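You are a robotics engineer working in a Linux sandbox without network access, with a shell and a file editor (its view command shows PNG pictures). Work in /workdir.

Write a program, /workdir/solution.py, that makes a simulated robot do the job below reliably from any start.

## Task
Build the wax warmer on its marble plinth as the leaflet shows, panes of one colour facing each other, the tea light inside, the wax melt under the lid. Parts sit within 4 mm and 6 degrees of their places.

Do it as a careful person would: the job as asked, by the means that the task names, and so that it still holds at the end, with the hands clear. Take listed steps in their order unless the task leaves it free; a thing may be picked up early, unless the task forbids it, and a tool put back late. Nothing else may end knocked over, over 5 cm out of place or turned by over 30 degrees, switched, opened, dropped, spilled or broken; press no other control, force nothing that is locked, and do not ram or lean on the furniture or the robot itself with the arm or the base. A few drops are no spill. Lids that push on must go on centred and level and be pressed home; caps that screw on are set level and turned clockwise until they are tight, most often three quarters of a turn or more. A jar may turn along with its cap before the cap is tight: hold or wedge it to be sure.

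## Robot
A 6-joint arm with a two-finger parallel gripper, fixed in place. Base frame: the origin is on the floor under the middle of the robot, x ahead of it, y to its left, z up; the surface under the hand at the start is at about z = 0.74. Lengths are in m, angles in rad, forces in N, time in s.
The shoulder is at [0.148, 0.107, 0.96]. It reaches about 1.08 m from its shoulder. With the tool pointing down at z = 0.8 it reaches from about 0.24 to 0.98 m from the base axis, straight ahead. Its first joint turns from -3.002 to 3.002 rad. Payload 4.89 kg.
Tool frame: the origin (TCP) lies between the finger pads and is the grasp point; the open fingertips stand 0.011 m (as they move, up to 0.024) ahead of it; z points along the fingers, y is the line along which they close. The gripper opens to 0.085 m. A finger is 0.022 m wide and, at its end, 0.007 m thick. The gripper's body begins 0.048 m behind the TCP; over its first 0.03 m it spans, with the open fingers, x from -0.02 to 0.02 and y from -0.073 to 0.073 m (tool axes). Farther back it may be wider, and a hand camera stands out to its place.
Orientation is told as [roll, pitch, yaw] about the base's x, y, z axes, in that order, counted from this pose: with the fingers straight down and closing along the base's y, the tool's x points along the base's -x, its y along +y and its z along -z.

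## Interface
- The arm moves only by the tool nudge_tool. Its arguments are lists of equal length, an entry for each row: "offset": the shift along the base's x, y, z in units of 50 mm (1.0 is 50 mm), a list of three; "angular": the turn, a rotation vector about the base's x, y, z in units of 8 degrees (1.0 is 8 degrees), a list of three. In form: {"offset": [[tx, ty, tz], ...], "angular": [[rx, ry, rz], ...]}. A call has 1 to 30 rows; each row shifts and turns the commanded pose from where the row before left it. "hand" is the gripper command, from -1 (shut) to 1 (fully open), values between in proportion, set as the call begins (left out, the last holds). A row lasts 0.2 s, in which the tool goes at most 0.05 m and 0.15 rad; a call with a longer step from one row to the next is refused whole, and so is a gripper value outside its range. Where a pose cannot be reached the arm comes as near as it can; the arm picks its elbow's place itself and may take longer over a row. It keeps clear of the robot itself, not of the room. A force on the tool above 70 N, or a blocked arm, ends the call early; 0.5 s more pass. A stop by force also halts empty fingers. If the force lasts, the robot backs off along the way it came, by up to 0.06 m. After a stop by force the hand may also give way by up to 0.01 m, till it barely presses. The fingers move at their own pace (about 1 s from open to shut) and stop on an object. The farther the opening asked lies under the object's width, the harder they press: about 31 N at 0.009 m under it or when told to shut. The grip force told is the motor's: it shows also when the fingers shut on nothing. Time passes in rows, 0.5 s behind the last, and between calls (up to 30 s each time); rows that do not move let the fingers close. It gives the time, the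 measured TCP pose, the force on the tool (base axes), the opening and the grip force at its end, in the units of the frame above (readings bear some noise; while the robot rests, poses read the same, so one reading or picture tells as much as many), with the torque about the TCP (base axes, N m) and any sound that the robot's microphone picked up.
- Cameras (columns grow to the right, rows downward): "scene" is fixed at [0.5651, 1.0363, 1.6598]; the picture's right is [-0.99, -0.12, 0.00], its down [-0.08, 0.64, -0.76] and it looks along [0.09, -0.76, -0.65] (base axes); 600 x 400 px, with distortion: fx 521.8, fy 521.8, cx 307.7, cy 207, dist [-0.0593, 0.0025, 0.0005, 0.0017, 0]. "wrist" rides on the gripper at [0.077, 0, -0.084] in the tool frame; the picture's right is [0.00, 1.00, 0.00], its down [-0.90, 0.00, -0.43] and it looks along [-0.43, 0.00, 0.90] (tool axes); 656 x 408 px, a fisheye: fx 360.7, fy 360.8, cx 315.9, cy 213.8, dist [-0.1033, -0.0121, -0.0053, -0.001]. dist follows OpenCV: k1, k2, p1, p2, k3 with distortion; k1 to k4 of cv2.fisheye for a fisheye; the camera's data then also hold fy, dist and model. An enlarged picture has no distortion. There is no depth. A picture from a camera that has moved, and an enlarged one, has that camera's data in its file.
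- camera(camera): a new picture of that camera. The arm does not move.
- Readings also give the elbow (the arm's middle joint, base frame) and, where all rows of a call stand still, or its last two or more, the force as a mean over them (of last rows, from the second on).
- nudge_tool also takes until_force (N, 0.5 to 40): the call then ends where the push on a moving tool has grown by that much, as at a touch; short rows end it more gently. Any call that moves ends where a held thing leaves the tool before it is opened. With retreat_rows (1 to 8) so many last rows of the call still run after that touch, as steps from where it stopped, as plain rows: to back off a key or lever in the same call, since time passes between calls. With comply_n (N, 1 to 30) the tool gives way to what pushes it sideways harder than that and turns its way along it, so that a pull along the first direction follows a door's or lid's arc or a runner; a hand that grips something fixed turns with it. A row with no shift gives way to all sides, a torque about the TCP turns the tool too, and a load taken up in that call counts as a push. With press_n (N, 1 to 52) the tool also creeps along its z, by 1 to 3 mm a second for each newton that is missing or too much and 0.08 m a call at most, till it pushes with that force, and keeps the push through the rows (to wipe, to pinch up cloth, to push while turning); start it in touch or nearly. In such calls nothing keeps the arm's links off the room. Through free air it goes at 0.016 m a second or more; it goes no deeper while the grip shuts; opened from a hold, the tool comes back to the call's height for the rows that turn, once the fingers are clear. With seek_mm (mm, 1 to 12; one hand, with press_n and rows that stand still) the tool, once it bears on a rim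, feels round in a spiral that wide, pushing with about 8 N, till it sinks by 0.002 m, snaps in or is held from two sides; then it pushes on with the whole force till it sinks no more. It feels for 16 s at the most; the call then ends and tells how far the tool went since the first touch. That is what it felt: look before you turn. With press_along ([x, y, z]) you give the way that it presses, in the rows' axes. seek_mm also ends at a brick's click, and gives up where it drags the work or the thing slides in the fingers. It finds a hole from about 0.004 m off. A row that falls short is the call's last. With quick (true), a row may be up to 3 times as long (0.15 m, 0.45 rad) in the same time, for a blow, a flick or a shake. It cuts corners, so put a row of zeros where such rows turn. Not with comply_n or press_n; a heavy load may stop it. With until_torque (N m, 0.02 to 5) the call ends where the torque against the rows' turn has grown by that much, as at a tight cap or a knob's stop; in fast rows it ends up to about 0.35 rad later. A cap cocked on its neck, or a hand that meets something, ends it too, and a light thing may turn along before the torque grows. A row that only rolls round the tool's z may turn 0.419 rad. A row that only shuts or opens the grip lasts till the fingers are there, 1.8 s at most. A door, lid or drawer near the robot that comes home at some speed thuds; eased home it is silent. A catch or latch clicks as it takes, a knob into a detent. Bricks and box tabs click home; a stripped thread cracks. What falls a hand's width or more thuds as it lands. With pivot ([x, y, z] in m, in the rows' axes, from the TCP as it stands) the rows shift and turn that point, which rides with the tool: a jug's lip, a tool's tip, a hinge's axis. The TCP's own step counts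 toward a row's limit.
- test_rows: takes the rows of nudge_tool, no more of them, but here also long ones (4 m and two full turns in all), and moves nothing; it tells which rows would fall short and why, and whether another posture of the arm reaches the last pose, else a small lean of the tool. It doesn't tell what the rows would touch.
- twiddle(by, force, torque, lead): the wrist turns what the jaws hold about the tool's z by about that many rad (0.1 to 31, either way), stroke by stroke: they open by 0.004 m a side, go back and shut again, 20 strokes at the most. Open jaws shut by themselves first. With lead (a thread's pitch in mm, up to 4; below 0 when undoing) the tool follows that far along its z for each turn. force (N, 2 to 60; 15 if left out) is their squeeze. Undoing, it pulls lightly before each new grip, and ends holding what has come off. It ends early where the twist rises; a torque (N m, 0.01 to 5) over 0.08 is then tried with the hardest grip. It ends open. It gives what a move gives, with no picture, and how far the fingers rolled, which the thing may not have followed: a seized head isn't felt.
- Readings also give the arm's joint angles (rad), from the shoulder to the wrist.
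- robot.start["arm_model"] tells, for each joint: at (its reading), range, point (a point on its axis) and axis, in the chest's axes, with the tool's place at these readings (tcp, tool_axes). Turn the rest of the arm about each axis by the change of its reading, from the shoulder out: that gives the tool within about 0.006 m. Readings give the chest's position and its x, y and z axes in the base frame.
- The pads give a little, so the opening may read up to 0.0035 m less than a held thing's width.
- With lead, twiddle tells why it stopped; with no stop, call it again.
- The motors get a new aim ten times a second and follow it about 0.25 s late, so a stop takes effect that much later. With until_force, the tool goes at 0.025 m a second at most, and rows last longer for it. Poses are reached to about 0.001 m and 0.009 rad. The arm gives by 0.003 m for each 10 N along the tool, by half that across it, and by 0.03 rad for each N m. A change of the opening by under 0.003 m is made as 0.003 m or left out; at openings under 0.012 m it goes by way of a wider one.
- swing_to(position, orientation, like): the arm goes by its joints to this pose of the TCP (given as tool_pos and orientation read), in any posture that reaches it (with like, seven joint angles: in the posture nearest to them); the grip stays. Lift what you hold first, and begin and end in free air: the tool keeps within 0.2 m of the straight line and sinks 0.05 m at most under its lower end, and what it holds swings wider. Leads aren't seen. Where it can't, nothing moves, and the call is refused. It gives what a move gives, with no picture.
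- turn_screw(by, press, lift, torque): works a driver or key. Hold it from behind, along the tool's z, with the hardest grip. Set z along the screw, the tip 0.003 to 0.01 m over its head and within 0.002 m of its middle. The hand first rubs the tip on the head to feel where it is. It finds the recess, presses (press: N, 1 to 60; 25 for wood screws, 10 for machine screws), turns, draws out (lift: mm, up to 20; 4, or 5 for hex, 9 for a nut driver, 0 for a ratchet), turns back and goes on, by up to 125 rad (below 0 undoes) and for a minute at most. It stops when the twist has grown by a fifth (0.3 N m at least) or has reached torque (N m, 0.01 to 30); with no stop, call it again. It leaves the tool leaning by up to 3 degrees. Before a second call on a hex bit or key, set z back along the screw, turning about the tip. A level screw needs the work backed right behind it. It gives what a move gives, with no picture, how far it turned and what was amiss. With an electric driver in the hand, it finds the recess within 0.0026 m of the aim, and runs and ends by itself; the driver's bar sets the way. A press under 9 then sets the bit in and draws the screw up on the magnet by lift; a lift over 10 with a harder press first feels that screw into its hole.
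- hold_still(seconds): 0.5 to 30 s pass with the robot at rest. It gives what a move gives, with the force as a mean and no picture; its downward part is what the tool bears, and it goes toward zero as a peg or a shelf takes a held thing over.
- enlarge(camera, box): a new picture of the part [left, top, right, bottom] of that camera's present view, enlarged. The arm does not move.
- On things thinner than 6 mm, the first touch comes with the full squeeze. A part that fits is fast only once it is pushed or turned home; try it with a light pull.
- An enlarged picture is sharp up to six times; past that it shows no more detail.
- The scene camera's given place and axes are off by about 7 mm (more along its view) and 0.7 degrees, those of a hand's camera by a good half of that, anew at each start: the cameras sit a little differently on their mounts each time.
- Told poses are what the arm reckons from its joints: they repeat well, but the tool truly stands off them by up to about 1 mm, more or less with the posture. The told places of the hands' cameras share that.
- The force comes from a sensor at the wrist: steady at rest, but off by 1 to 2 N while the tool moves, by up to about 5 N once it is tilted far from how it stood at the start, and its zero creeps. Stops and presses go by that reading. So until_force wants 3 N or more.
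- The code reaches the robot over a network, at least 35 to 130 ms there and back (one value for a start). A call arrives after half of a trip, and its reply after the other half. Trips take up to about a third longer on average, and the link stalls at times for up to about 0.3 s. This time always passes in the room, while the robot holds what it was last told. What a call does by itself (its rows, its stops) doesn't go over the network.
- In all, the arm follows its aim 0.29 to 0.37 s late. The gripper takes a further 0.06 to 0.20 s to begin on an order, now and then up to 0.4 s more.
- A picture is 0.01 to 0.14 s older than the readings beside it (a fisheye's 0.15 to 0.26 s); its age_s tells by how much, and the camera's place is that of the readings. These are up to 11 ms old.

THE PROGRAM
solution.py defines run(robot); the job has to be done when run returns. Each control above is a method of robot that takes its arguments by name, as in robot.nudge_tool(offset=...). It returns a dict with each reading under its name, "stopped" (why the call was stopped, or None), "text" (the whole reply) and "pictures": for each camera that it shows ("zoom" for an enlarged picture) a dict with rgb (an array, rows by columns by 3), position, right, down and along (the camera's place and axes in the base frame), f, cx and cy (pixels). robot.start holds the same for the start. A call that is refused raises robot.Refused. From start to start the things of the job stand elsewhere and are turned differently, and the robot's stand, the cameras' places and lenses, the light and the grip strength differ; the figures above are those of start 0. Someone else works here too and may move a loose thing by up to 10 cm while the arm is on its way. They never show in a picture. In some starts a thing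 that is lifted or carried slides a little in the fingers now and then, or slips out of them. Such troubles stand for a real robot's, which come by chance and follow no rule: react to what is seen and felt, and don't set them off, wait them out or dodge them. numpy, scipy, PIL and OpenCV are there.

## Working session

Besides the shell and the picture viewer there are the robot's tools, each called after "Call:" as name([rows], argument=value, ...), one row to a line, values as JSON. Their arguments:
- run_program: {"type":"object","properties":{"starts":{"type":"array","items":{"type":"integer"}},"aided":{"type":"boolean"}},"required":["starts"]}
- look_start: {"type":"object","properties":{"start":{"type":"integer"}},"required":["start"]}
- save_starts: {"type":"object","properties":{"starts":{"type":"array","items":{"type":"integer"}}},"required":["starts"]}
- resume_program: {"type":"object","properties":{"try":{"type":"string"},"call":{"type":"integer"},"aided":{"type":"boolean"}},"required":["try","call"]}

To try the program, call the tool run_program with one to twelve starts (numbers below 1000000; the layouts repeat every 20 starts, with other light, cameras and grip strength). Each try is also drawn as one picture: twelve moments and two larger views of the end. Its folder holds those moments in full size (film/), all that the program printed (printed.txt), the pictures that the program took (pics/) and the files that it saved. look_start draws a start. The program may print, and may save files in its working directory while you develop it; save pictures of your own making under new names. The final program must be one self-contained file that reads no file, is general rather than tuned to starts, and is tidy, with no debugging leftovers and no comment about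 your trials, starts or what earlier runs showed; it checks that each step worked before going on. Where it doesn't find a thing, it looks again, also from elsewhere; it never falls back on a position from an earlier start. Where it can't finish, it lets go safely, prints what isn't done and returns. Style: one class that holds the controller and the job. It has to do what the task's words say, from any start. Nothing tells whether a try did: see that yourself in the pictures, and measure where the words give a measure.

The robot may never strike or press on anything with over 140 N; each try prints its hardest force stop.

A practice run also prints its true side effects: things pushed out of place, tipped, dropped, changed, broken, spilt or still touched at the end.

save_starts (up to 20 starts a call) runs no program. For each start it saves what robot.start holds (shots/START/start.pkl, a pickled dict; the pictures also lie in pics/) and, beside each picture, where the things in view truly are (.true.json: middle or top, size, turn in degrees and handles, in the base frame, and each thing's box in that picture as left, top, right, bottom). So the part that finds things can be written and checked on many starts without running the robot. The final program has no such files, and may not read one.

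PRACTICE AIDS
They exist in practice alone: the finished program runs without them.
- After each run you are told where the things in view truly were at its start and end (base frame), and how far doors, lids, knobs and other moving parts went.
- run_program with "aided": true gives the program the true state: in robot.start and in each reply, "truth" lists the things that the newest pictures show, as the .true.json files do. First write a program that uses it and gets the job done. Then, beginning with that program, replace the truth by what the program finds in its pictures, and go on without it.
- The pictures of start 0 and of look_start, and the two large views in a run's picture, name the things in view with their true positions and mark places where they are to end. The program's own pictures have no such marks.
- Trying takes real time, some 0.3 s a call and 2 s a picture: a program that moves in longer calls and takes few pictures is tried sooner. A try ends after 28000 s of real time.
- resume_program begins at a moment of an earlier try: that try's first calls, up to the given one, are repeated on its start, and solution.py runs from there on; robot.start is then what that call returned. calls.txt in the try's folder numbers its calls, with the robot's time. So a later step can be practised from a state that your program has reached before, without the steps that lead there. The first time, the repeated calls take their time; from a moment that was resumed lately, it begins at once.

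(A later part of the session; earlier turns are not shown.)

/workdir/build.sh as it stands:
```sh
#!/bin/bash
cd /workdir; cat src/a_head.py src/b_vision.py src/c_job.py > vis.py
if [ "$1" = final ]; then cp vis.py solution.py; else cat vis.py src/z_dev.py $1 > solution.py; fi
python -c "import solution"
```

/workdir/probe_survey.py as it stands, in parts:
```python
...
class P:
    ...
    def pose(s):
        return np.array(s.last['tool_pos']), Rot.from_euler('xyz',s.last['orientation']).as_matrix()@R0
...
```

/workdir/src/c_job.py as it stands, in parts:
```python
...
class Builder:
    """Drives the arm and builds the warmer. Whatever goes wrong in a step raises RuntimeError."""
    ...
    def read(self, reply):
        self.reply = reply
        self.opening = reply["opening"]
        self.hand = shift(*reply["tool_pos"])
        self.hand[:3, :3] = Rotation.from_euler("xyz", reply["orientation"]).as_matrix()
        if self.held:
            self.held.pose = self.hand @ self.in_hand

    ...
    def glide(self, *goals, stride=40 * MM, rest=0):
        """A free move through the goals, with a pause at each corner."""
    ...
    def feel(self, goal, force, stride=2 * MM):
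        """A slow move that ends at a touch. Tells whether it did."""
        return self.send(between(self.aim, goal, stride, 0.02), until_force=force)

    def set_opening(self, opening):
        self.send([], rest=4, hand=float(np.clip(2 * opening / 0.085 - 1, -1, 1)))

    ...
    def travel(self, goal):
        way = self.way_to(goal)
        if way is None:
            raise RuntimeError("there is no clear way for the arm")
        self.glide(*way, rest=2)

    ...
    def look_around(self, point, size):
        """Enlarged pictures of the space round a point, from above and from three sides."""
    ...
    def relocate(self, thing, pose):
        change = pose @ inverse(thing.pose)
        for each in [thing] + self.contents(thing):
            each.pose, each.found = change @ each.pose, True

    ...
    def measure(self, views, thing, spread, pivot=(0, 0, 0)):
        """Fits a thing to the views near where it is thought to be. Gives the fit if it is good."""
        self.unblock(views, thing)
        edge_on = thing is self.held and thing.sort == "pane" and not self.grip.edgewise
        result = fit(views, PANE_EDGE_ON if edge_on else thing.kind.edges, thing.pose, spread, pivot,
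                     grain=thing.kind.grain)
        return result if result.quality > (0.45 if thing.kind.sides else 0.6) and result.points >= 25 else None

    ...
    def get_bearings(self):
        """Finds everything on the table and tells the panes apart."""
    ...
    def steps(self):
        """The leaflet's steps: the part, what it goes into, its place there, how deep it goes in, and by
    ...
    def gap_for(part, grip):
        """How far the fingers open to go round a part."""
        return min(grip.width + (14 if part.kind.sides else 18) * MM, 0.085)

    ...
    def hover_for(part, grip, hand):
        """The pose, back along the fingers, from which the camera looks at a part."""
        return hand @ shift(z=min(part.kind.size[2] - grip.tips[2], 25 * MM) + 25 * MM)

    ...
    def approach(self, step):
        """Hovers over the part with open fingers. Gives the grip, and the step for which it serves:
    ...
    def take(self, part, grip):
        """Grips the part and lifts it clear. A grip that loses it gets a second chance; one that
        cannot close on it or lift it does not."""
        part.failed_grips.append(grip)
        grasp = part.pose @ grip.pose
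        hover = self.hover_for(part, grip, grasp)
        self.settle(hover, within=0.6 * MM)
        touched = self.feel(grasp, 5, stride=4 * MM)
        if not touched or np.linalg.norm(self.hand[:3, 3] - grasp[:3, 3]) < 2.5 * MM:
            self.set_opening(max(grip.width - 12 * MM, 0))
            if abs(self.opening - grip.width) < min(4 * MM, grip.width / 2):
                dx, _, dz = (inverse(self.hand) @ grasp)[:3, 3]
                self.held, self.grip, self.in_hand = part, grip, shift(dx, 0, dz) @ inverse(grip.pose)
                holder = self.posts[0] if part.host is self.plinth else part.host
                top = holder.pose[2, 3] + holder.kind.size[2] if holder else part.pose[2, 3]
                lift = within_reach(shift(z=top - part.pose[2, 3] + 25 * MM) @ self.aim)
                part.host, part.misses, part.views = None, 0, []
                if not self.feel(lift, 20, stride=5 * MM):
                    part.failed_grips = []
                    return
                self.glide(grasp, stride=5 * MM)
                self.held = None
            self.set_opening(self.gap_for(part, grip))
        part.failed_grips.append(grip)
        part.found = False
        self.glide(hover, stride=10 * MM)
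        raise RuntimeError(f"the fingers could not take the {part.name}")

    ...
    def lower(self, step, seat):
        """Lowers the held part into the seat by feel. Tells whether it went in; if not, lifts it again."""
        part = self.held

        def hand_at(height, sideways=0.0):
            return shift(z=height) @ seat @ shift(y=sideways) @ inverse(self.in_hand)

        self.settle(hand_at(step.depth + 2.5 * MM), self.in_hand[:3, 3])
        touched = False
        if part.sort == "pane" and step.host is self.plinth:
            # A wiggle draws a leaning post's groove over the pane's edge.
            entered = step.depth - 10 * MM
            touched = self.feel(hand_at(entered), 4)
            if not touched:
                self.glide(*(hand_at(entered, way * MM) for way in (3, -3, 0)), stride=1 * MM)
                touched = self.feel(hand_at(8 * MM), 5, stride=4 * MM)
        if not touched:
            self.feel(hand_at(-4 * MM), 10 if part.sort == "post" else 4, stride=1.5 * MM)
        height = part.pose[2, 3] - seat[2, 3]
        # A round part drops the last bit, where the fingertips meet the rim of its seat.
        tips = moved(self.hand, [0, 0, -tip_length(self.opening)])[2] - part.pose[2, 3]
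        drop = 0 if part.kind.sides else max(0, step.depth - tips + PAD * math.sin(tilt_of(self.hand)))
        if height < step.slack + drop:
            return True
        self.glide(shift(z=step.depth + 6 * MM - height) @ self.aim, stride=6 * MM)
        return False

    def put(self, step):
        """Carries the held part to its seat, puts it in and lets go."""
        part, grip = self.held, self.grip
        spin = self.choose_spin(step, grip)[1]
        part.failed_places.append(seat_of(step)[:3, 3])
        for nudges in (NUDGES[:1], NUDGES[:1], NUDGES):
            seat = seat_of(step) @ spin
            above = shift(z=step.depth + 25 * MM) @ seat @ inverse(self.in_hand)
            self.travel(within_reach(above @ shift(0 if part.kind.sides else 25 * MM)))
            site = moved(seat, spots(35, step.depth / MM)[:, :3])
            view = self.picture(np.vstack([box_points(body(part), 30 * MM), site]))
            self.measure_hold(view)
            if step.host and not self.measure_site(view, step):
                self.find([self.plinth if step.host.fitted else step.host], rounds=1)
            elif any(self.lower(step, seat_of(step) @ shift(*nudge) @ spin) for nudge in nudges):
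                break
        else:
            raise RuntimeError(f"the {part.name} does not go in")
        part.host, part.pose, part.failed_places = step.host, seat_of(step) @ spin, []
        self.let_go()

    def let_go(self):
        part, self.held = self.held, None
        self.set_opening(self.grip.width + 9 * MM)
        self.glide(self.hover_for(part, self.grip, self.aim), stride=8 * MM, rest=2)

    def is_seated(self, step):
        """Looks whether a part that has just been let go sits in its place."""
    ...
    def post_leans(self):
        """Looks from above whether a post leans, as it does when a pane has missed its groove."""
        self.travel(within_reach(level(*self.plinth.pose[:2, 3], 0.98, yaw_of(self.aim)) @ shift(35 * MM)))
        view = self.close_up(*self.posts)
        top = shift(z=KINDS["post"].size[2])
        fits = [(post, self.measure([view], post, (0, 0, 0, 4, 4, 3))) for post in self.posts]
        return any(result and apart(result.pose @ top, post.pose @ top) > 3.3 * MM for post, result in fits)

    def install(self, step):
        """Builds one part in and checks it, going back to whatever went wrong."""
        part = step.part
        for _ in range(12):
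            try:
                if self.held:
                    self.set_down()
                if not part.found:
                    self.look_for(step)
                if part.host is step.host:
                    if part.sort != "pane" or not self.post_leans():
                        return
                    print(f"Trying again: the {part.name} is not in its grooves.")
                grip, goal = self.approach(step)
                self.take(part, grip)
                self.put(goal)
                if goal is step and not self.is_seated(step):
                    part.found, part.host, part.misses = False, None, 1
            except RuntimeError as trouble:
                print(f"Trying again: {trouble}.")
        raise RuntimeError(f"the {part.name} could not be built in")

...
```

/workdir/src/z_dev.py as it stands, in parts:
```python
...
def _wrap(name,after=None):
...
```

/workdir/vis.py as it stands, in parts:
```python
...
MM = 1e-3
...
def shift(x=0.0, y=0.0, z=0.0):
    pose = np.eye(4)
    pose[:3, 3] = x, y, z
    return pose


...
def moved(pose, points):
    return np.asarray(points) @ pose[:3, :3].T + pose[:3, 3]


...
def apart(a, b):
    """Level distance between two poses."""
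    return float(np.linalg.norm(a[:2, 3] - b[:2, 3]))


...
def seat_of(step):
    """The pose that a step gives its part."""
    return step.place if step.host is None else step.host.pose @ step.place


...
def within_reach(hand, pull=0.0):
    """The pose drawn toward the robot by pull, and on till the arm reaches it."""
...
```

View /workdir/v29.png

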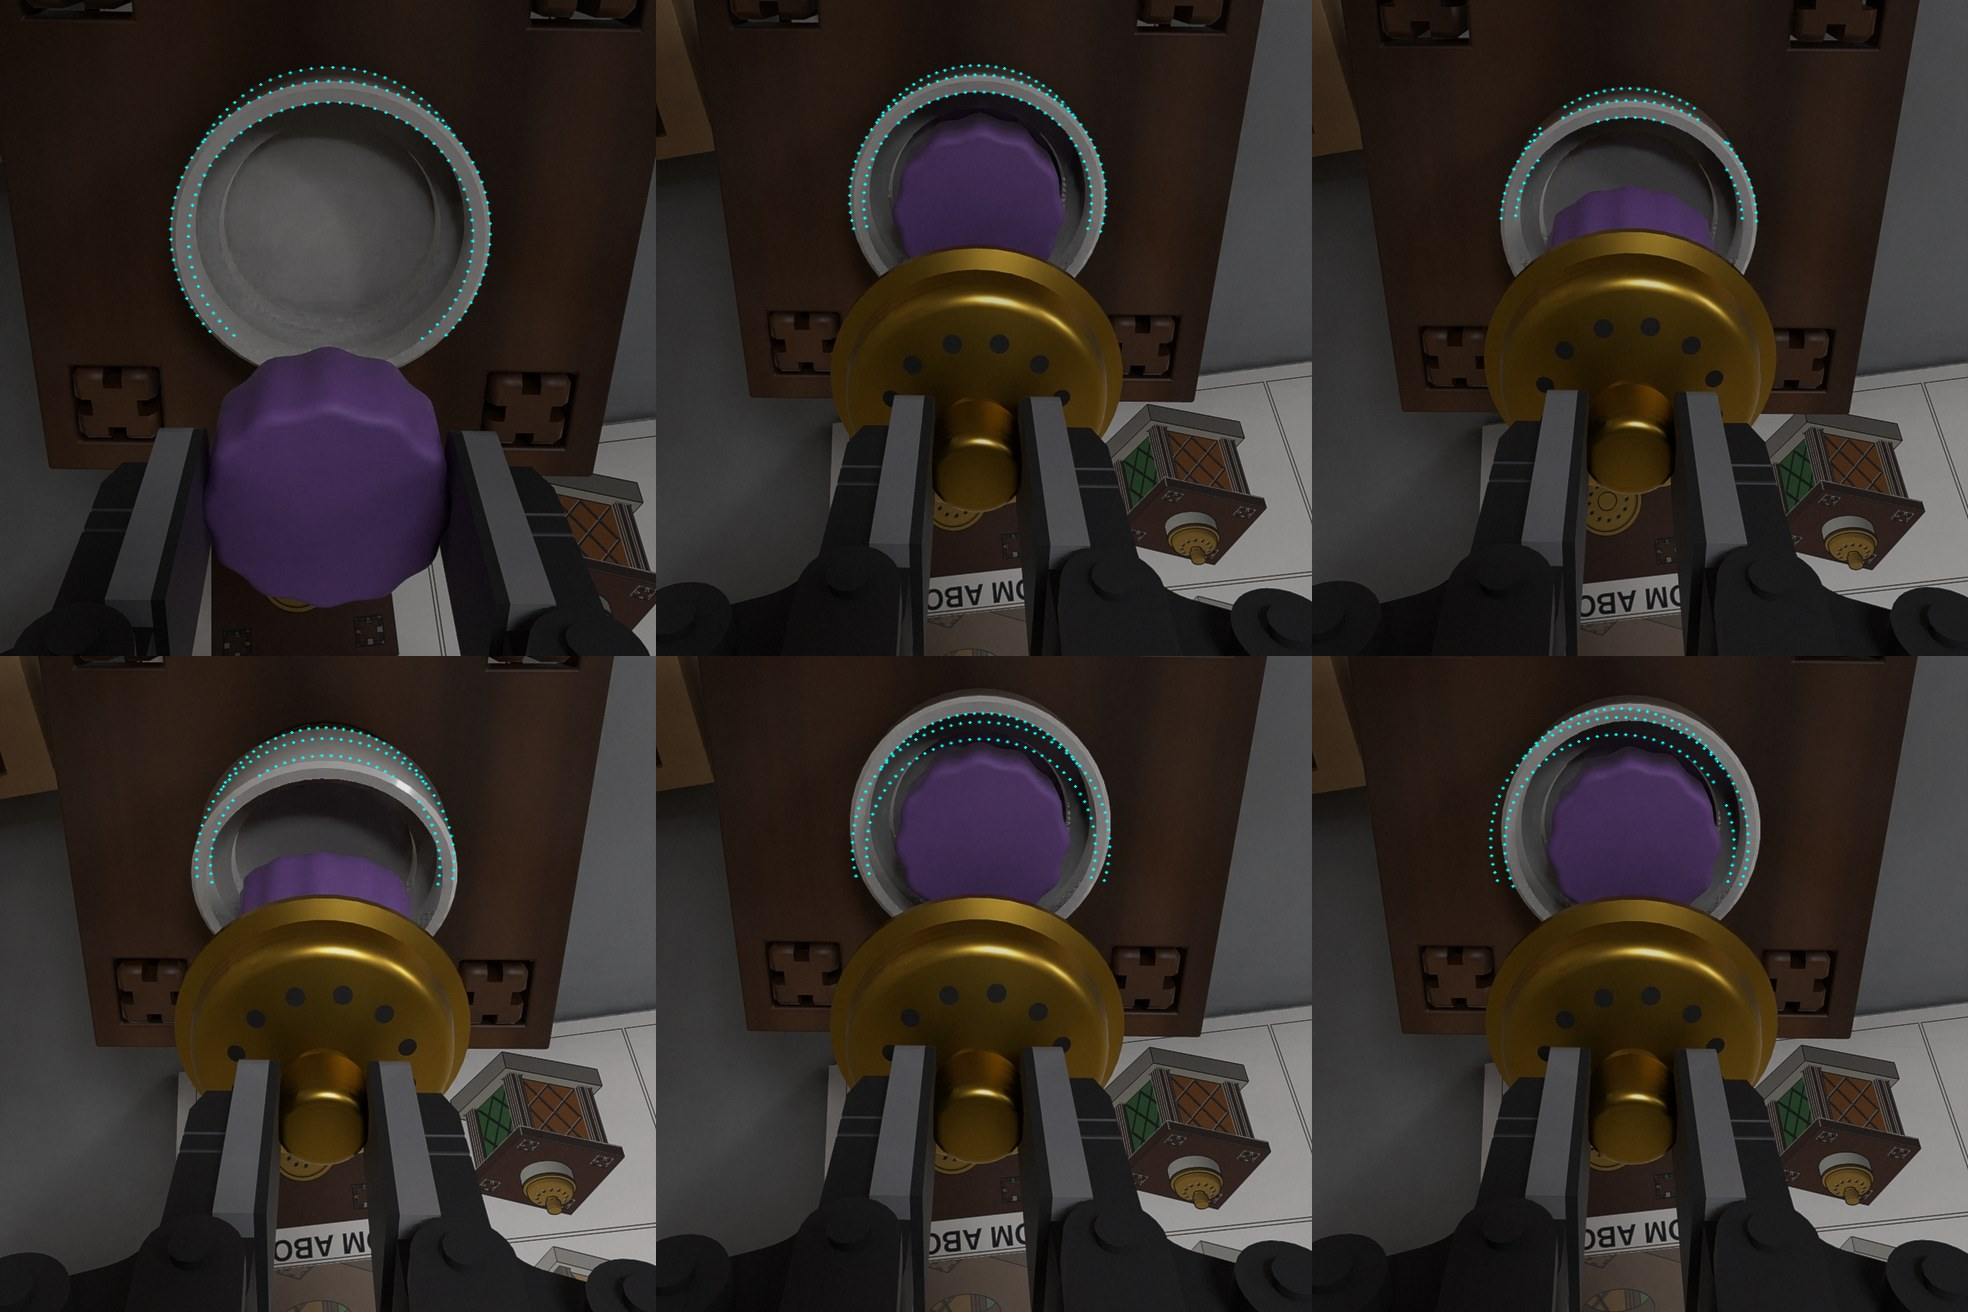

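```bash
cd /workdir && cp -r src old/src_029 && python - <<'E'
p='src/c_job.py'; s=open(p).read()
s=s.replace('''        self.glide(shift(z=step.depth + 6 * MM - height) @ self.aim, stride=6 * MM)
        return False
''','''        out = shift(z=step.depth + 8 * MM - height) @ self.aim
        self.glide(out, within_reach(shift(z=17 * MM) @ out), stride=6 * MM)
        return False
''')
s=s.replace('''    def install(self, step):
''','''    def top_is_askew(self, lid):
        """Looks whether the frame or the lid stands off the plinth's middle, as the posts have play."""
        views = self.look_around(moved(self.plinth.pose, [0, 0, 0.09]), 0.15)
        top = lid.host.host, lid
        for thing in (self.plinth, *top):
            result = self.measure(views, thing, (6, 6, 0, 0, 0, 2 if thing.kind.sides else 0))
            if result:
                self.relocate(thing, result.pose)
        return max(apart(thing.pose, self.plinth.pose) for thing in top) > 2.7 * MM

    def square_up(self, lid):
        """Eases the lid over the plinth's middle by its knob; the dish and the frame go along."""
        grasp, gap = lid.pose @ self.grip.pose, self.gap_for(lid, self.grip)
        way = shift(*(self.plinth.pose - lid.pose)[:2, 3])
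        self.set_opening(gap)
        self.travel(self.hover_for(lid, self.grip, grasp))
        if not self.feel(grasp, 5, stride=4 * MM):
            self.set_opening(self.grip.width - 12 * MM)
            self.feel(way @ self.aim, 10, stride=1 * MM)
            self.feel(shift(z=-4 * MM) @ self.aim, 4, stride=1.5 * MM)
            self.relocate(lid.host.host, way @ lid.host.host.pose)
        self.let_go(lid)

    def install(self, step):
''')
s=s.replace('''                if part.host is step.host:
                    if part.sort != "pane" or not self.post_leans():
                        return
                    print(f"Trying again: the {part.name} is not in its grooves.")
                grip, goal = self.approach(step)
                self.take(part, grip)
                self.put(goal)
                if goal is step and not self.is_seated(step):
                    part.found, part.host, part.misses = False, None, 1
''','''                if part.host is not step.host or (part.sort == "pane" and self.post_leans()):
                    grip, goal = self.approach(step)
                    self.take(part, grip)
                    self.put(goal)
                elif part.sort == "lid" and self.top_is_askew(part):
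                    self.square_up(part)
                else:
                    return
                if part.host is step.host and not self.is_seated(step):
                    part.found, part.host, part.misses = False, None, 1
''')
s=s.replace('''    def let_go(self):
        part, self.held = self.held, None
''','''    def let_go(self, part):
        self.held = None
''')
s=s.replace('''seat_of(step) @ spin, []
        self.let_go()''','''seat_of(step) @ spin, []
        self.let_go(part)''')
s=s.replace('''5, stride=4 * MM)
            self.let_go()''','''5, stride=4 * MM)
            self.let_go(self.held)''')
open(p,'w').write(s)
p='src/z_dev.py'; s=open(p).read()
s+='''_wrap('top_is_askew',lambda s,a,r:(r,'frame',(1000*(s.loose[0].pose-s.plinth.pose)[:2,3]).round(1).tolist(),'lid',(1000*(s.loose[5].pose-s.plinth.pose)[:2,3]).round(1).tolist()))
_wrap('square_up')
'''
open(p,'w').write(s)
E
grep -n "let_go" src/*.py; cat src/p6.py; cat src/p5.py
```

```text
src/c_job.py:660:        self.let_go(part)
src/c_job.py:662:    def let_go(self, part):
src/c_job.py:705:        self.let_go(lid)
src/c_job.py:746:            self.let_go(self.held)

# ---- probe: the first insertion of each pane is made off the groove with no wiggle
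DONE=set(); _lower=Builder.lower; _glide=Builder.glide; MUTE=[False]
def glide(self,*g,**k):
    if MUTE[0] and len(g)==3: return
    return _glide(self,*g,**k)
def lower(self,step,seat):
    if step.part.sort=='pane' and id(step.part) not in DONE:
        k=len(DONE); DONE.add(id(step.part)); MUTE[0]=True
        off=[shift(y=2.2*MM),shift(y=1.5*MM)@turn(z=2*DEG),shift(y=-2.2*MM),shift(y=-1.5*MM)@turn(z=2*DEG)][k]
        try: return _lower(self,step,seat@off)
        finally: MUTE[0]=False
    return _lower(self,step,seat)
Builder.lower=lower; Builder.glide=glide
_pl=Builder.post_leans
def post_leans(self):
    r=_pl(self); T=self.reply.get('truth'); T=self.robot.camera(camera='wrist')['truth']; T=T['things'] if isinstance(T,dict) else T
    print('leans',r,[t['tilt'] for t in T if t['name']=='grooved post']); return r
Builder.post_leans=post_leans
def _work(self):
    self.get_bearings()
    for step in self.steps()[2:11]:
        self.install(step); step.part.fitted=True
Builder.work=_work

# ---- probe: capture range of the wiggle
def _work(self):
    self.get_bearings()
    steps=self.steps()
    for step in steps[2:6]:
        self.install(step); step.part.fitted=True
    step=steps[6]; part=step.part
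    grip,goal=self.approach(step); self.take(part,grip)
    spin=self.choose_spin(step,grip)[1]; seat=seat_of(step)@spin
    self.travel(shift(z=step.depth+25*MM)@seat@inverse(self.in_hand))
    site=moved(seat,spots(35,step.depth/MM)[:,:3])
    view=self.picture(np.vstack([box_points(body(part),30*MM),site])); self.measure_hold(view); self.measure_site(view,step)
    seat=seat_of(step)@spin
    for name,ways,stride in (('now',(1.8,-1.8,0),2),('3/2',(3,-3,0),2),('3/1',(3,-3,0),1),('4/1.5',(4,-4,0),1.5)):
        out=[]
        for off in (-3.5,-2.5,-1.5,0,1.5,2.5,3.5):
            def hand_at(h,s=0.0): return shift(z=h)@seat@shift(y=s+off*MM)@inverse(self.in_hand)
            self.settle(hand_at(step.depth+2.5*MM),self.in_hand[:3,3])
            e=step.depth-10*MM
            if self.feel(hand_at(e),4): out.append('%+.1f:top'%off)
            else:
                self.glide(*(hand_at(e,w*MM) for w in ways),stride=stride*MM)
                self.glide(hand_at(e,-off*MM),stride=1*MM) if False else None
                self.feel(hand_at(55*MM),5,stride=4*MM)
                T=self.robot.camera(camera='scene')['truth']; T=T['things'] if isinstance(T,dict) else T
                res=[]
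                for t in T:
                    if t['name']=='grooved post':
                        p=moved(inverse(seat),t['centre'])*1e3
                        if abs(p[1])<20: res.append((round(abs(p[0])-46,1),t['tilt']))
                out.append('%+.1f:%s'%(off,'/'.join('%.0f'%a for a,b in res)))
            self.glide(hand_at(step.depth+8*MM),stride=8*MM)
        print(name,' '.join(out))
    self.put(step)
Builder.work=_work
```

```bash
cd /workdir && python - <<'E'
p='src/c_job.py'; s=open(p).read()
s=s.replace('''        grasp, gap = lid.pose @ self.grip.pose, self.gap_for(lid, self.grip)
        way = shift(*(self.plinth.pose - lid.pose)[:2, 3])
        self.set_opening(gap)
        self.travel(self.hover_for(lid, self.grip, grasp))
        if not self.feel(grasp, 5, stride=4 * MM):
            self.set_opening(self.grip.width - 12 * MM)
            self.feel(way @ self.aim, 10, stride=1 * MM)
            self.feel(shift(z=-4 * MM) @ self.aim, 4, stride=1.5 * MM)
            self.relocate(lid.host.host, way @ lid.host.host.pose)
        self.let_go(lid)
''','''        grip = self.grip
        self.set_opening(self.gap_for(lid, grip))
        self.travel(self.hover_for(lid, grip, lid.pose @ grip.pose))
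        if not self.feel(lid.pose @ grip.pose, 5, stride=4 * MM):
            self.set_opening(grip.width - 12 * MM)
            for thing in (lid.host.host, lid.host, lid):
                self.relocate(thing, shift(*(self.plinth.pose - thing.pose)[:2, 3]) @ thing.pose)
            self.feel(lid.pose @ grip.pose, 10, stride=1 * MM)
            self.feel(shift(z=-4 * MM) @ self.aim, 4, stride=1.5 * MM)
        self.let_go(lid)
''')
open(p,'w').write(s)
E
cat > src/p7.py <<'E'

# ---- probe: the lid seems slid at its first lowering; then the top is shoved off and squared up
def truth(self,label):
    out={}
    for cam in ('scene',):
        T=self.robot.camera(camera=cam)['truth']; T=T['things'] if isinstance(T,dict) else T
        out.update({t['name']:t for t in T})
    p=np.array(out['marble plinth']['centre'])
    print(label,' '.join('%s %s t%s'%(n.split()[-1],((np.array(out[n]['centre'])-p)*1e3).round(1).tolist(),out[n].get('tilt')) for n in ('top frame','melting dish','wax melt','pierced lid') if n in out and abs(out[n]['centre'][2]-p[2])>0.05))
_lower=Builder.lower; DONE=[]
def lower(self,step,seat):
    if step.part.sort=='lid' and not DONE:
        DONE.append(1); self.in_hand=shift(z=4*MM)@self.in_hand
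        r=_lower(self,step,seat); print('first lower',r); return r
    if step.part.sort=='lid': truth(self,'before 2nd')
    return _lower(self,step,seat)
Builder.lower=lower
_t=Builder.top_is_askew
def tia(self,lid):
    r=_t(self,lid)
    truth(self,'askew %s seen frame %s lid %s |'%(r,(1000*(self.loose[0].pose-self.plinth.pose)[:2,3]).round(1).tolist(),(1000*(lid.pose-self.plinth.pose)[:2,3]).round(1).tolist())); return r
Builder.top_is_askew=tia
def _work(self):
    self.get_bearings()
    for step in self.steps()[2:]:
        self.install(step); step.part.fitted=True
    lid=step.part
    for d in ((4,-4),(-5,-1),(-3,5)):
        grip=self.grip; self.set_opening(self.gap_for(lid,grip)); self.travel(self.hover_for(lid,grip,lid.pose@grip.pose))
        self.feel(lid.pose@grip.pose,5,stride=4*MM); self.set_opening(grip.width-12*MM)
        self.feel(shift(*np.array(d)*MM)@self.aim,10,stride=1*MM); self.let_go(lid)
        self.install(step)
Builder.work=_work
E
./build.sh src/p7.py
```

```text
(no output)
```

Call:
run_program(starts=[106,105,100,104], aided=true)

```text
start 106: the program ran to its end; ended at 805 s after 414 calls; force stops 0; side effects: none; picture: runs/030_start106/film.png
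truly, at the start (base frame, m): marble plinth middle [0.772, -0.16, 0.754], turned -93.0 degrees; grooved post middle [0.594, -0.054, 0.81], turned -122.0 degrees; grooved post middle [0.569, -0.095, 0.81], turned -122.0 degrees; grooved post middle [0.635, -0.079, 0.81], turned -122.0 degrees; grooved post middle [0.61, -0.12, 0.81], turned -122.0 degrees; orange pane middle [0.738, -0.285, 0.792], turned 6.0 degrees; green pane middle [0.742, -0.325, 0.792], turned 6.0 degrees; orange pane middle [0.746, -0.365, 0.792], turned 6.0 degrees; green pane middle [0.75, -0.405, 0.792], turned 6.0 degrees; top frame middle [0.576, 0.133, 0.747], turned -158.0 degrees; candle cup middle [0.889, -0.322, 0.751], turned 9.0 degrees; cream tea light middle [0.701, -0.636, 0.747], turned 171.0 degrees; melting dish middle [0.569, -0.503, 0.753], turned 5.0 degrees; wax melt middle [0.622, -0.376, 0.749], turned -90.0 degrees; pierced lid middle [0.721, 0.302, 0.759], turned -14.0 degrees; post block middle [0.602, -0.087, 0.755], turned -122.0 degrees
truly, at the end (base frame, m): marble plinth middle [0.772, -0.16, 0.754], turned -93.0 degrees; grooved post middle [0.729, -0.11, 0.81], turned 176.0 degrees; grooved post middle [0.724, -0.202, 0.81], turned -93.0 degrees; grooved post middle [0.821, -0.116, 0.81], turned -93.0 degrees; grooved post middle [0.816, -0.207, 0.81], turned -93.0 degrees; orange pane middle [0.769, -0.205, 0.812], turned -3.0 degrees; orange pane middle [0.774, -0.113, 0.812], turned -3.0 degrees; green pane middle [0.726, -0.156, 0.812], turned 87.0 degrees; top frame middle [0.771, -0.157, 0.863], turned -93.0 degrees; candle cup middle [0.889, -0.322, 0.751], turned 9.0 degrees; cream tea light middle [0.701, -0.636, 0.747], turned 171.0 degrees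; melting dish middle [0.773, -0.157, 0.875], turned 5.0 degrees; pierced lid middle [0.773, -0.159, 0.9], turned -18.0 degrees; pane stand middle [0.744, -0.344, 0.753], turned 6.0 degrees; post block middle [0.602, -0.087, 0.755], turned -122.0 degrees; leaflet middle [1.004, -0.019, 0.873], turned -84.0 degrees
Trying again: the fingers could not take the top frame.
Trying again: the wax melt has left the fingers.
first lower False
before 2nd frame [1.0, 0.0, 109.0] t0 dish [0.0, 0.0, 121.0] t0 melt [1.0, 0.0, 131.0] t0 lid [25.0, -1.0, 174.0] t0
askew False seen frame [0.9, -0.4] lid [0.7, 0.8] | frame [1.0, 0.0, 109.0] t0 dish [0.0, 0.0, 121.0] t0 melt [1.0, 0.0, 131.0] t0 lid [1.0, 1.0, 146.0] t0
askew True seen frame [0.8, -0.9] lid [2.3, -2.9] | frame [1.0, -1.0, 109.0] t0 dish [2.0, -2.0, 121.0] t0 melt [2.0, -2.0, 131.0] t0 lid [3.0, -2.0, 146.0] t0
askew False seen frame [0.5, -0.9] lid [0.1, 1.2] | frame [1.0, -1.0, 109.0] t0 dish [1.0, 1.0, 121.0] t0 melt [1.0, 1.0, 131.0] t0 lid [0.0, 2.0, 146.0] t0
askew False seen frame [0.6, -0.7] lid [-1.3, -0.2] | frame [1.0, -1.0, 109.0] t0 dish [0.0, 0.0, 121.0] t0 melt [1.0, 0.0, 131.0] t0 lid [-1.0, 0.0, 146.0] t0
askew True seen frame [-2.7, 3.0] lid [-4.6, 3.6] | frame [-2.0, 3.0, 109.0] t0 dish [-3.0, 4.0, 121.0] t0 melt [-2.0, 4.0, 132.0] t0 lid [-4.0, 5.0, 146.0] t0
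askew True seen frame [-1.1, 2.9] lid [1.4, 2.2] | frame [-1.0, 3.0, 109.0] t0 dish [1.0, 3.0, 121.0] t0 melt [1.0, 3.0, 132.0] t0 lid [2.0, 3.0, 146.0] t0
askew False seen frame [-0.7, 2.6] lid [-0.7, 2.6] | frame [-1.0, 3.0, 109.0] t0 dish [1.0, 3.0, 121.0] t0 melt [1.0, 3.0, 132.0] t0 lid [1.0, 1.0, 146.0] t0

start 105: the program ran to its end; ended at 698 s after 356 calls; force stops 0; side effects: none; picture: runs/030_start105/film.png
truly, at the start (base frame, m): marble plinth middle [0.828, -0.137, 0.754], turned -87.0 degrees; grooved post middle [0.577, -0.01, 0.81], turned -77.0 degrees; grooved post middle [0.588, -0.057, 0.81], turned -77.0 degrees; grooved post middle [0.624, 0.001, 0.81], turned -77.0 degrees; grooved post middle [0.635, -0.046, 0.81], turned -77.0 degrees; orange pane middle [0.737, -0.28, 0.792], turned 29.0 degrees; green pane middle [0.756, -0.315, 0.792], turned 29.0 degrees; orange pane middle [0.776, -0.35, 0.792], turned 29.0 degrees; green pane middle [0.795, -0.385, 0.792], turned 29.0 degrees; top frame middle [0.636, 0.145, 0.747], turned -118.0 degrees; candle cup middle [0.632, -0.22, 0.751], turned -56.0 degrees; cream tea light middle [0.599, -0.377, 0.747], turned 58.0 degrees; melting dish middle [0.793, -0.492, 0.753], turned -64.0 degrees; wax melt middle [0.504, -0.586, 0.749], turned 39.0 degrees; pierced lid middle [0.564, 0.321, 0.759], turned -22.0 degrees; post block middle [0.606, -0.028, 0.755], turned -77.0 degrees
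truly, at the end (base frame, m): marble plinth middle [0.828, -0.137, 0.754], turned -87.0 degrees; grooved post middle [0.779, -0.092, 0.81], turned 3.0 degrees; grooved post middle [0.784, -0.185, 0.81], turned -87.0 degrees; grooved post middle [0.871, -0.087, 0.81], turned -87.0 degrees; grooved post middle [0.876, -0.18, 0.81], turned -87.0 degrees; orange pane middle [0.83, -0.182, 0.812], turned 3.0 degrees; green pane middle [0.781, -0.138, 0.812], turned -87.0 degrees; top frame middle [0.827, -0.135, 0.863], turned -87.0 degrees; candle cup middle [0.632, -0.22, 0.751], turned -56.0 degrees; cream tea light middle [0.599, -0.377, 0.747], turned 58.0 degrees; melting dish middle [0.827, -0.136, 0.875], turned -62.0 degrees; pierced lid middle [0.829, -0.136, 0.9], turned -16.0 degrees; pane stand middle [0.766, -0.332, 0.753], turned 29.0 degrees; leaflet middle [1.081, -0.113, 0.873], turned -99.0 degrees; post block middle [0.606, -0.028, 0.755], turned -77.0 degrees
first lower False
before 2nd frame [-1.0, 0.0, 109.0] t0 dish [-1.0, 0.0, 121.0] t0 melt [-1.0, 0.0, 131.0] t0 lid [23.0, 2.0, 175.0] t5
before 2nd frame [-1.0, 0.0, 109.0] t0 dish [-1.0, 0.0, 121.0] t0 melt [-1.0, 0.0, 131.0] t0 lid [25.0, 2.0, 175.0] t3
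askew False seen frame [0.1, 0.2] lid [-0.7, -0.3] | frame [0.0, 0.0, 109.0] t0 dish [-1.0, 0.0, 121.0] t0 melt [-1.0, 0.0, 131.0] t0 lid [0.0, 1.0, 146.0] t0
askew False seen frame [0.4, -1.4] lid [-0.4, -1.8] | frame [0.0, -1.0, 109.0] t0 dish [0.0, -2.0, 121.0] t0 melt [0.0, -2.0, 131.0] t0 lid [1.0, -3.0, 146.0] t0
askew False seen frame [0.6, -1.4] lid [-1.6, -1.4] | frame [0.0, -1.0, 109.0] t0 dish [-1.0, -1.0, 121.0] t0 melt [-1.0, -1.0, 131.0] t0 lid [-3.0, -1.0, 146.0] t0
askew True seen frame [-1.9, 3.3] lid [-4.2, 3.2] | frame [-3.0, 4.0, 109.0] t0 dish [-4.0, 4.0, 121.0] t0 melt [-4.0, 4.0, 132.0] t0 lid [-5.0, 5.0, 146.0] t0
askew True seen frame [-1.6, 2.3] lid [-1.6, 2.3] | frame [-2.0, 3.0, 109.0] t0 dish [-2.0, 2.0, 121.0] t0 melt [-2.0, 1.0, 132.0] t0 lid [-1.0, 1.0, 146.0] t0
askew False seen frame [-0.3, 1.4] lid [-0.3, 1.4] | frame [-1.0, 2.0, 109.0] t0 dish [-1.0, 1.0, 121.0] t0 melt [0.0, 1.0, 131.0] t0 lid [1.0, 1.0, 146.0] t0

start 100: the program ran to its end; ended at 747 s after 396 calls; force stops 0; side effects: none; picture: runs/030_start100/film.png
truly, at the start (base frame, m): marble plinth middle [0.599, -0.003, 0.754], turned -107.0 degrees; grooved post middle [0.799, 0.057, 0.81], turned -96.0 degrees; grooved post middle [0.794, 0.009, 0.81], turned -96.0 degrees; grooved post middle [0.847, 0.052, 0.81], turned -96.0 degrees; grooved post middle [0.842, 0.004, 0.81], turned -96.0 degrees; orange pane middle [0.727, -0.133, 0.792], turned -6.0 degrees; green pane middle [0.723, -0.173, 0.792], turned -6.0 degrees; orange pane middle [0.718, -0.213, 0.792], turned -6.0 degrees; green pane middle [0.714, -0.253, 0.792], turned -6.0 degrees; top frame middle [0.796, 0.243, 0.747], turned 0.0 degrees; candle cup middle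 [0.841, -0.182, 0.751], turned -55.0 degrees; cream tea light middle [0.608, -0.326, 0.747], turned -103.0 degrees; melting dish middle [0.772, -0.363, 0.753], turned 82.0 degrees; wax melt middle [0.845, -0.475, 0.749], turned -151.0 degrees; pierced lid middle [0.772, 0.398, 0.759], turned 169.0 degrees; pane stand middle [0.72, -0.193, 0.753], turned -6.0 degrees
truly, at the end (base frame, m): marble plinth middle [0.599, -0.003, 0.754], turned -107.0 degrees; grooved post middle [0.568, 0.055, 0.81], turned 163.0 degrees; grooved post middle [0.542, -0.033, 0.81], turned -107.0 degrees; grooved post middle [0.657, 0.028, 0.81], turned -107.0 degrees; grooved post middle [0.63, -0.06, 0.81], turned -107.0 degrees; orange pane middle [0.585, -0.046, 0.812], turned -17.0 degrees; orange pane middle [0.611, 0.041, 0.812], turned -17.0 degrees; top frame middle [0.6, -0.001, 0.863], turned -17.0 degrees; candle cup middle [0.841, -0.182, 0.751], turned -55.0 degrees; cream tea light middle [0.608, -0.326, 0.747], turned -103.0 degrees; melting dish middle [0.599, -0.001, 0.875], turned 78.0 degrees; pierced lid middle [0.599, -0.003, 0.9], turned 167.0 degrees; pane stand middle [0.72, -0.193, 0.753], turned -6.0 degrees; post block middle [0.821, 0.03, 0.755], turned -96.0 degrees
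first lower False
before 2nd frame [0.0, 0.0, 109.0] t0 dish [0.0, 1.0, 121.0] t0 melt [-1.0, 1.0, 131.0] t0 lid [25.0, -1.0, 175.0] t7
before 2nd frame [0.0, 0.0, 109.0] t0 dish [0.0, 1.0, 121.0] t0 melt [-1.0, 1.0, 131.0] t0 lid [26.0, 0.0, 177.0] t5
before 2nd frame [0.0, 0.0, 109.0] t0 dish [0.0, 1.0, 121.0] t0 melt [-1.0, 1.0, 131.0] t0 lid [1.0, 1.0, 176.0] t5
before 2nd frame [0.0, 0.0, 109.0] t0 dish [0.0, 1.0, 121.0] t0 melt [-1.0, 1.0, 131.0] t0 lid [2.0, 2.0, 176.0] t5
before 2nd frame [1.0, 0.0, 109.0] t0 dish [1.0, 1.0, 121.0] t0 melt [-1.0, 1.0, 131.0] t0 lid [2.0, 1.0, 176.0] t2
before 2nd frame [2.0, 0.0, 109.0] t0 dish [2.0, 1.0, 121.0] t0 melt [0.0, 1.0, 131.0] t0 lid [3.0, 0.0, 177.0] t0
askew False seen frame [1.6, -0.4] lid [1.2, 0.2] | frame [2.0, 0.0, 109.0] t0 dish [2.0, 1.0, 121.0] t0 melt [0.0, 1.0, 131.0] t0 lid [1.0, 1.0, 146.0] t0
askew True seen frame [1.7, -1.2] lid [3.4, -2.9] | frame [2.0, -1.0, 109.0] t0 dish [3.0, -1.0, 121.0] t0 melt [1.0, -2.0, 131.0] t0 lid [3.0, -2.0, 146.0] t0
askew False seen frame [0.3, -0.6] lid [0.4, 0.9] | frame [0.0, 0.0, 109.0] t0 dish [1.0, 0.0, 121.0] t0 melt [-1.0, 0.0, 131.0] t0 lid [1.0, 1.0, 146.0] t0
askew False seen frame [0.7, 0.2] lid [-1.5, 0.6] | frame [1.0, 0.0, 109.0] t0 dish [0.0, 1.0, 121.0] t0 melt [-2.0, 1.0, 131.0] t0 lid [-1.0, 1.0, 146.0] t0
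askew True seen frame [-2.6, 2.3] lid [-4.1, 4.2] | frame [-2.0, 3.0, 109.0] t0 dish [-3.0, 3.0, 121.0] t0 melt [-5.0, 3.0, 132.0] t0 lid [-4.0, 5.0, 146.0] t0
askew False seen frame [0.5, 1.2] lid [-0.2, -0.0] | frame [1.0, 2.0, 109.0] t0 dish [0.0, 2.0, 121.0] t0 melt [-2.0, 2.0, 131.0] t0 lid [0.0, 0.0, 146.0] t0

start 104: the program ran to its end; ended at 824 s after 445 calls; force stops 0; side effects: none; picture: runs/030_start104/film.png
truly, at the start (base frame, m): marble plinth middle [0.81, 0.02, 0.754], turned 5.0 degrees; grooved post middle [0.576, 0.042, 0.81], turned -66.0 degrees; grooved post middle [0.596, -0.002, 0.81], turned -66.0 degrees; grooved post middle [0.62, 0.061, 0.81], turned -66.0 degrees; grooved post middle [0.639, 0.018, 0.81], turned -66.0 degrees; orange pane middle [0.516, -0.115, 0.792], turned -18.0 degrees; green pane middle [0.503, -0.153, 0.792], turned -18.0 degrees; orange pane middle [0.49, -0.191, 0.792], turned -18.0 degrees; green pane middle [0.478, -0.229, 0.792], turned -18.0 degrees; top frame middle [0.433, 0.326, 0.747], turned 59.0 degrees; candle cup middle [0.669, -0.515, 0.751], turned -96.0 degrees; cream tea light middle [0.782, -0.204, 0.747], turned -7.0 degrees; melting dish middle [0.73, -0.348, 0.753], turned -149.0 degrees; wax melt middle [0.584, -0.366, 0.749], turned -1.0 degrees; pierced lid middle [0.644, 0.238, 0.759], turned 113.0 degrees
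truly, at the end (base frame, m): marble plinth middle [0.81, 0.02, 0.754], turned 5.0 degrees; grooved post middle [0.76, 0.062, 0.81], turned 4.0 degrees; grooved post middle [0.767, -0.03, 0.81], turned -86.0 degrees; grooved post middle [0.852, 0.069, 0.81], turned -86.0 degrees; grooved post middle [0.859, -0.023, 0.81], turned -86.0 degrees; orange pane middle [0.813, -0.026, 0.812], turned 4.0 degrees; green pane middle [0.763, 0.017, 0.812], turned -86.0 degrees; top frame middle [0.808, 0.02, 0.863], turned 94.0 degrees; candle cup middle [0.669, -0.515, 0.751], turned -96.0 degrees; cream tea light middle [0.782, -0.204, 0.747], turned -7.0 degrees; melting dish middle [0.808, 0.021, 0.875], turned -146.0 degrees; pierced lid middle [0.809, 0.02, 0.9], turned 121.0 degrees; leaflet middle [1.004, -0.069, 0.873], turned -88.0 degrees; post block middle [0.608, 0.03, 0.755], turned -66.0 degrees; pane stand middle [0.497, -0.172, 0.753], turned -18.0 degrees
0] t0 dish [-1.0, 0.0, 121.0] t0 melt [-1.0, 0.0, 131.0] t0 lid [25.0, 2.0, 169.0] t9
before 2nd frame [0.0, 0.0, 109.0] t0 dish [-1.0, 0.0, 121.0] t0 melt [-1.0, 0.0, 131.0] t0 lid [25.0, 3.0, 172.0] t9
before 2nd frame [0.0, 0.0, 109.0] t0 dish [-1.0, 0.0, 121.0] t0 melt [-1.0, 0.0, 131.0] t0 lid [-1.0, 0.0, 174.0] t9
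before 2nd frame [0.0, 0.0, 109.0] t0 dish [-1.0, 1.0, 121.0] t0 melt [-1.0, 1.0, 131.0] t0 lid [0.0, 2.0, 174.0] t9
before 2nd frame [0.0, 0.0, 109.0] t0 dish [-1.0, 0.0, 121.0] t0 melt [-1.0, 1.0, 131.0] t0 lid [1.0, 0.0, 174.0] t7
before 2nd frame [1.0, 0.0, 109.0] t0 dish [1.0, 0.0, 121.0] t0 melt [1.0, 1.0, 131.0] t0 lid [3.0, 1.0, 174.0] t2
before 2nd frame [1.0, 0.0, 109.0] t0 dish [0.0, 0.0, 121.0] t0 melt [1.0, 1.0, 131.0] t0 lid [0.0, 0.0, 174.0] t2
before 2nd frame [1.0, 0.0, 109.0] t0 dish [0.0, 0.0, 121.0] t0 melt [0.0, 1.0, 131.0] t0 lid [1.0, 3.0, 174.0] t1
before 2nd frame [1.0, 0.0, 109.0] t0 dish [1.0, -1.0, 121.0] t0 melt [1.0, 0.0, 131.0] t0 lid [2.0, -2.0, 174.0] t1
before 2nd frame [1.0, 0.0, 109.0] t0 dish [1.0, -1.0, 121.0] t0 melt [1.0, 0.0, 131.0] t0 lid [1.0, 3.0, 174.0] t0
Trying again: the lid does not go in.
before 2nd frame [1.0, 0.0, 109.0] t0 dish [1.0, -1.0, 121.0] t0 melt [1.0, 0.0, 131.0] t0
before 2nd frame [1.0, 0.0, 109.0] t0 dish [1.0, -1.0, 121.0] t0 melt [1.0, 0.0, 131.0] t0 lid [24.0, 1.0, 179.0] t0
askew False seen frame [1.0, 0.2] lid [1.7, -0.4] | frame [1.0, 0.0, 109.0] t0 dish [1.0, -1.0, 121.0] t0 melt [1.0, 0.0, 131.0] t0 lid [1.0, -1.0, 146.0] t0
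askew True seen frame [3.0, -1.8] lid [3.8, -2.3] | frame [3.0, -2.0, 109.0] t0 dish [4.0, -3.0, 121.0] t0 melt [4.0, -2.0, 132.0] t0 lid [4.0, -4.0, 146.0] t0
askew False seen frame [1.3, 0.1] lid [1.3, 0.1] | frame [1.0, 0.0, 109.0] t0 dish [1.0, 1.0, 121.0] t0 melt [2.0, 1.0, 131.0] t0 lid [1.0, 2.0, 146.0] t0
askew True seen frame [-1.4, -0.5] lid [-3.4, -0.7] | frame [-1.0, -1.0, 109.0] t0 dish [-3.0, -1.0, 121.0] t0 melt [-2.0, 0.0, 132.0] t0 lid [-4.0, -1.0, 146.0] t0
askew False seen frame [-0.3, -0.3] lid [-0.3, -0.3] | frame [0.0, -1.0, 109.0] t0 dish [-1.0, 1.0, 121.0] t0 melt [0.0, 1.0, 131.0] t0 lid [0.0, 1.0, 146.0] t0
askew True seen frame [-1.6, 3.1] lid [-1.6, 3.1] | frame [-2.0, 2.0, 109.0] t0 dish [-2.0, 3.0, 121.0] t0 melt [-2.0, 4.0, 132.0] t0 lid [-3.0, 4.0, 146.0] t0
askew False seen frame [-1.5, 0.8] lid [-1.5, 0.8] | frame [-2.0, 0.0, 109.0] t0 dish [-2.0, 1.0, 121.0] t0 melt [-1.0, 1.0, 131.0] t0 lid [-1.0, 0.0, 146.0] t0
```

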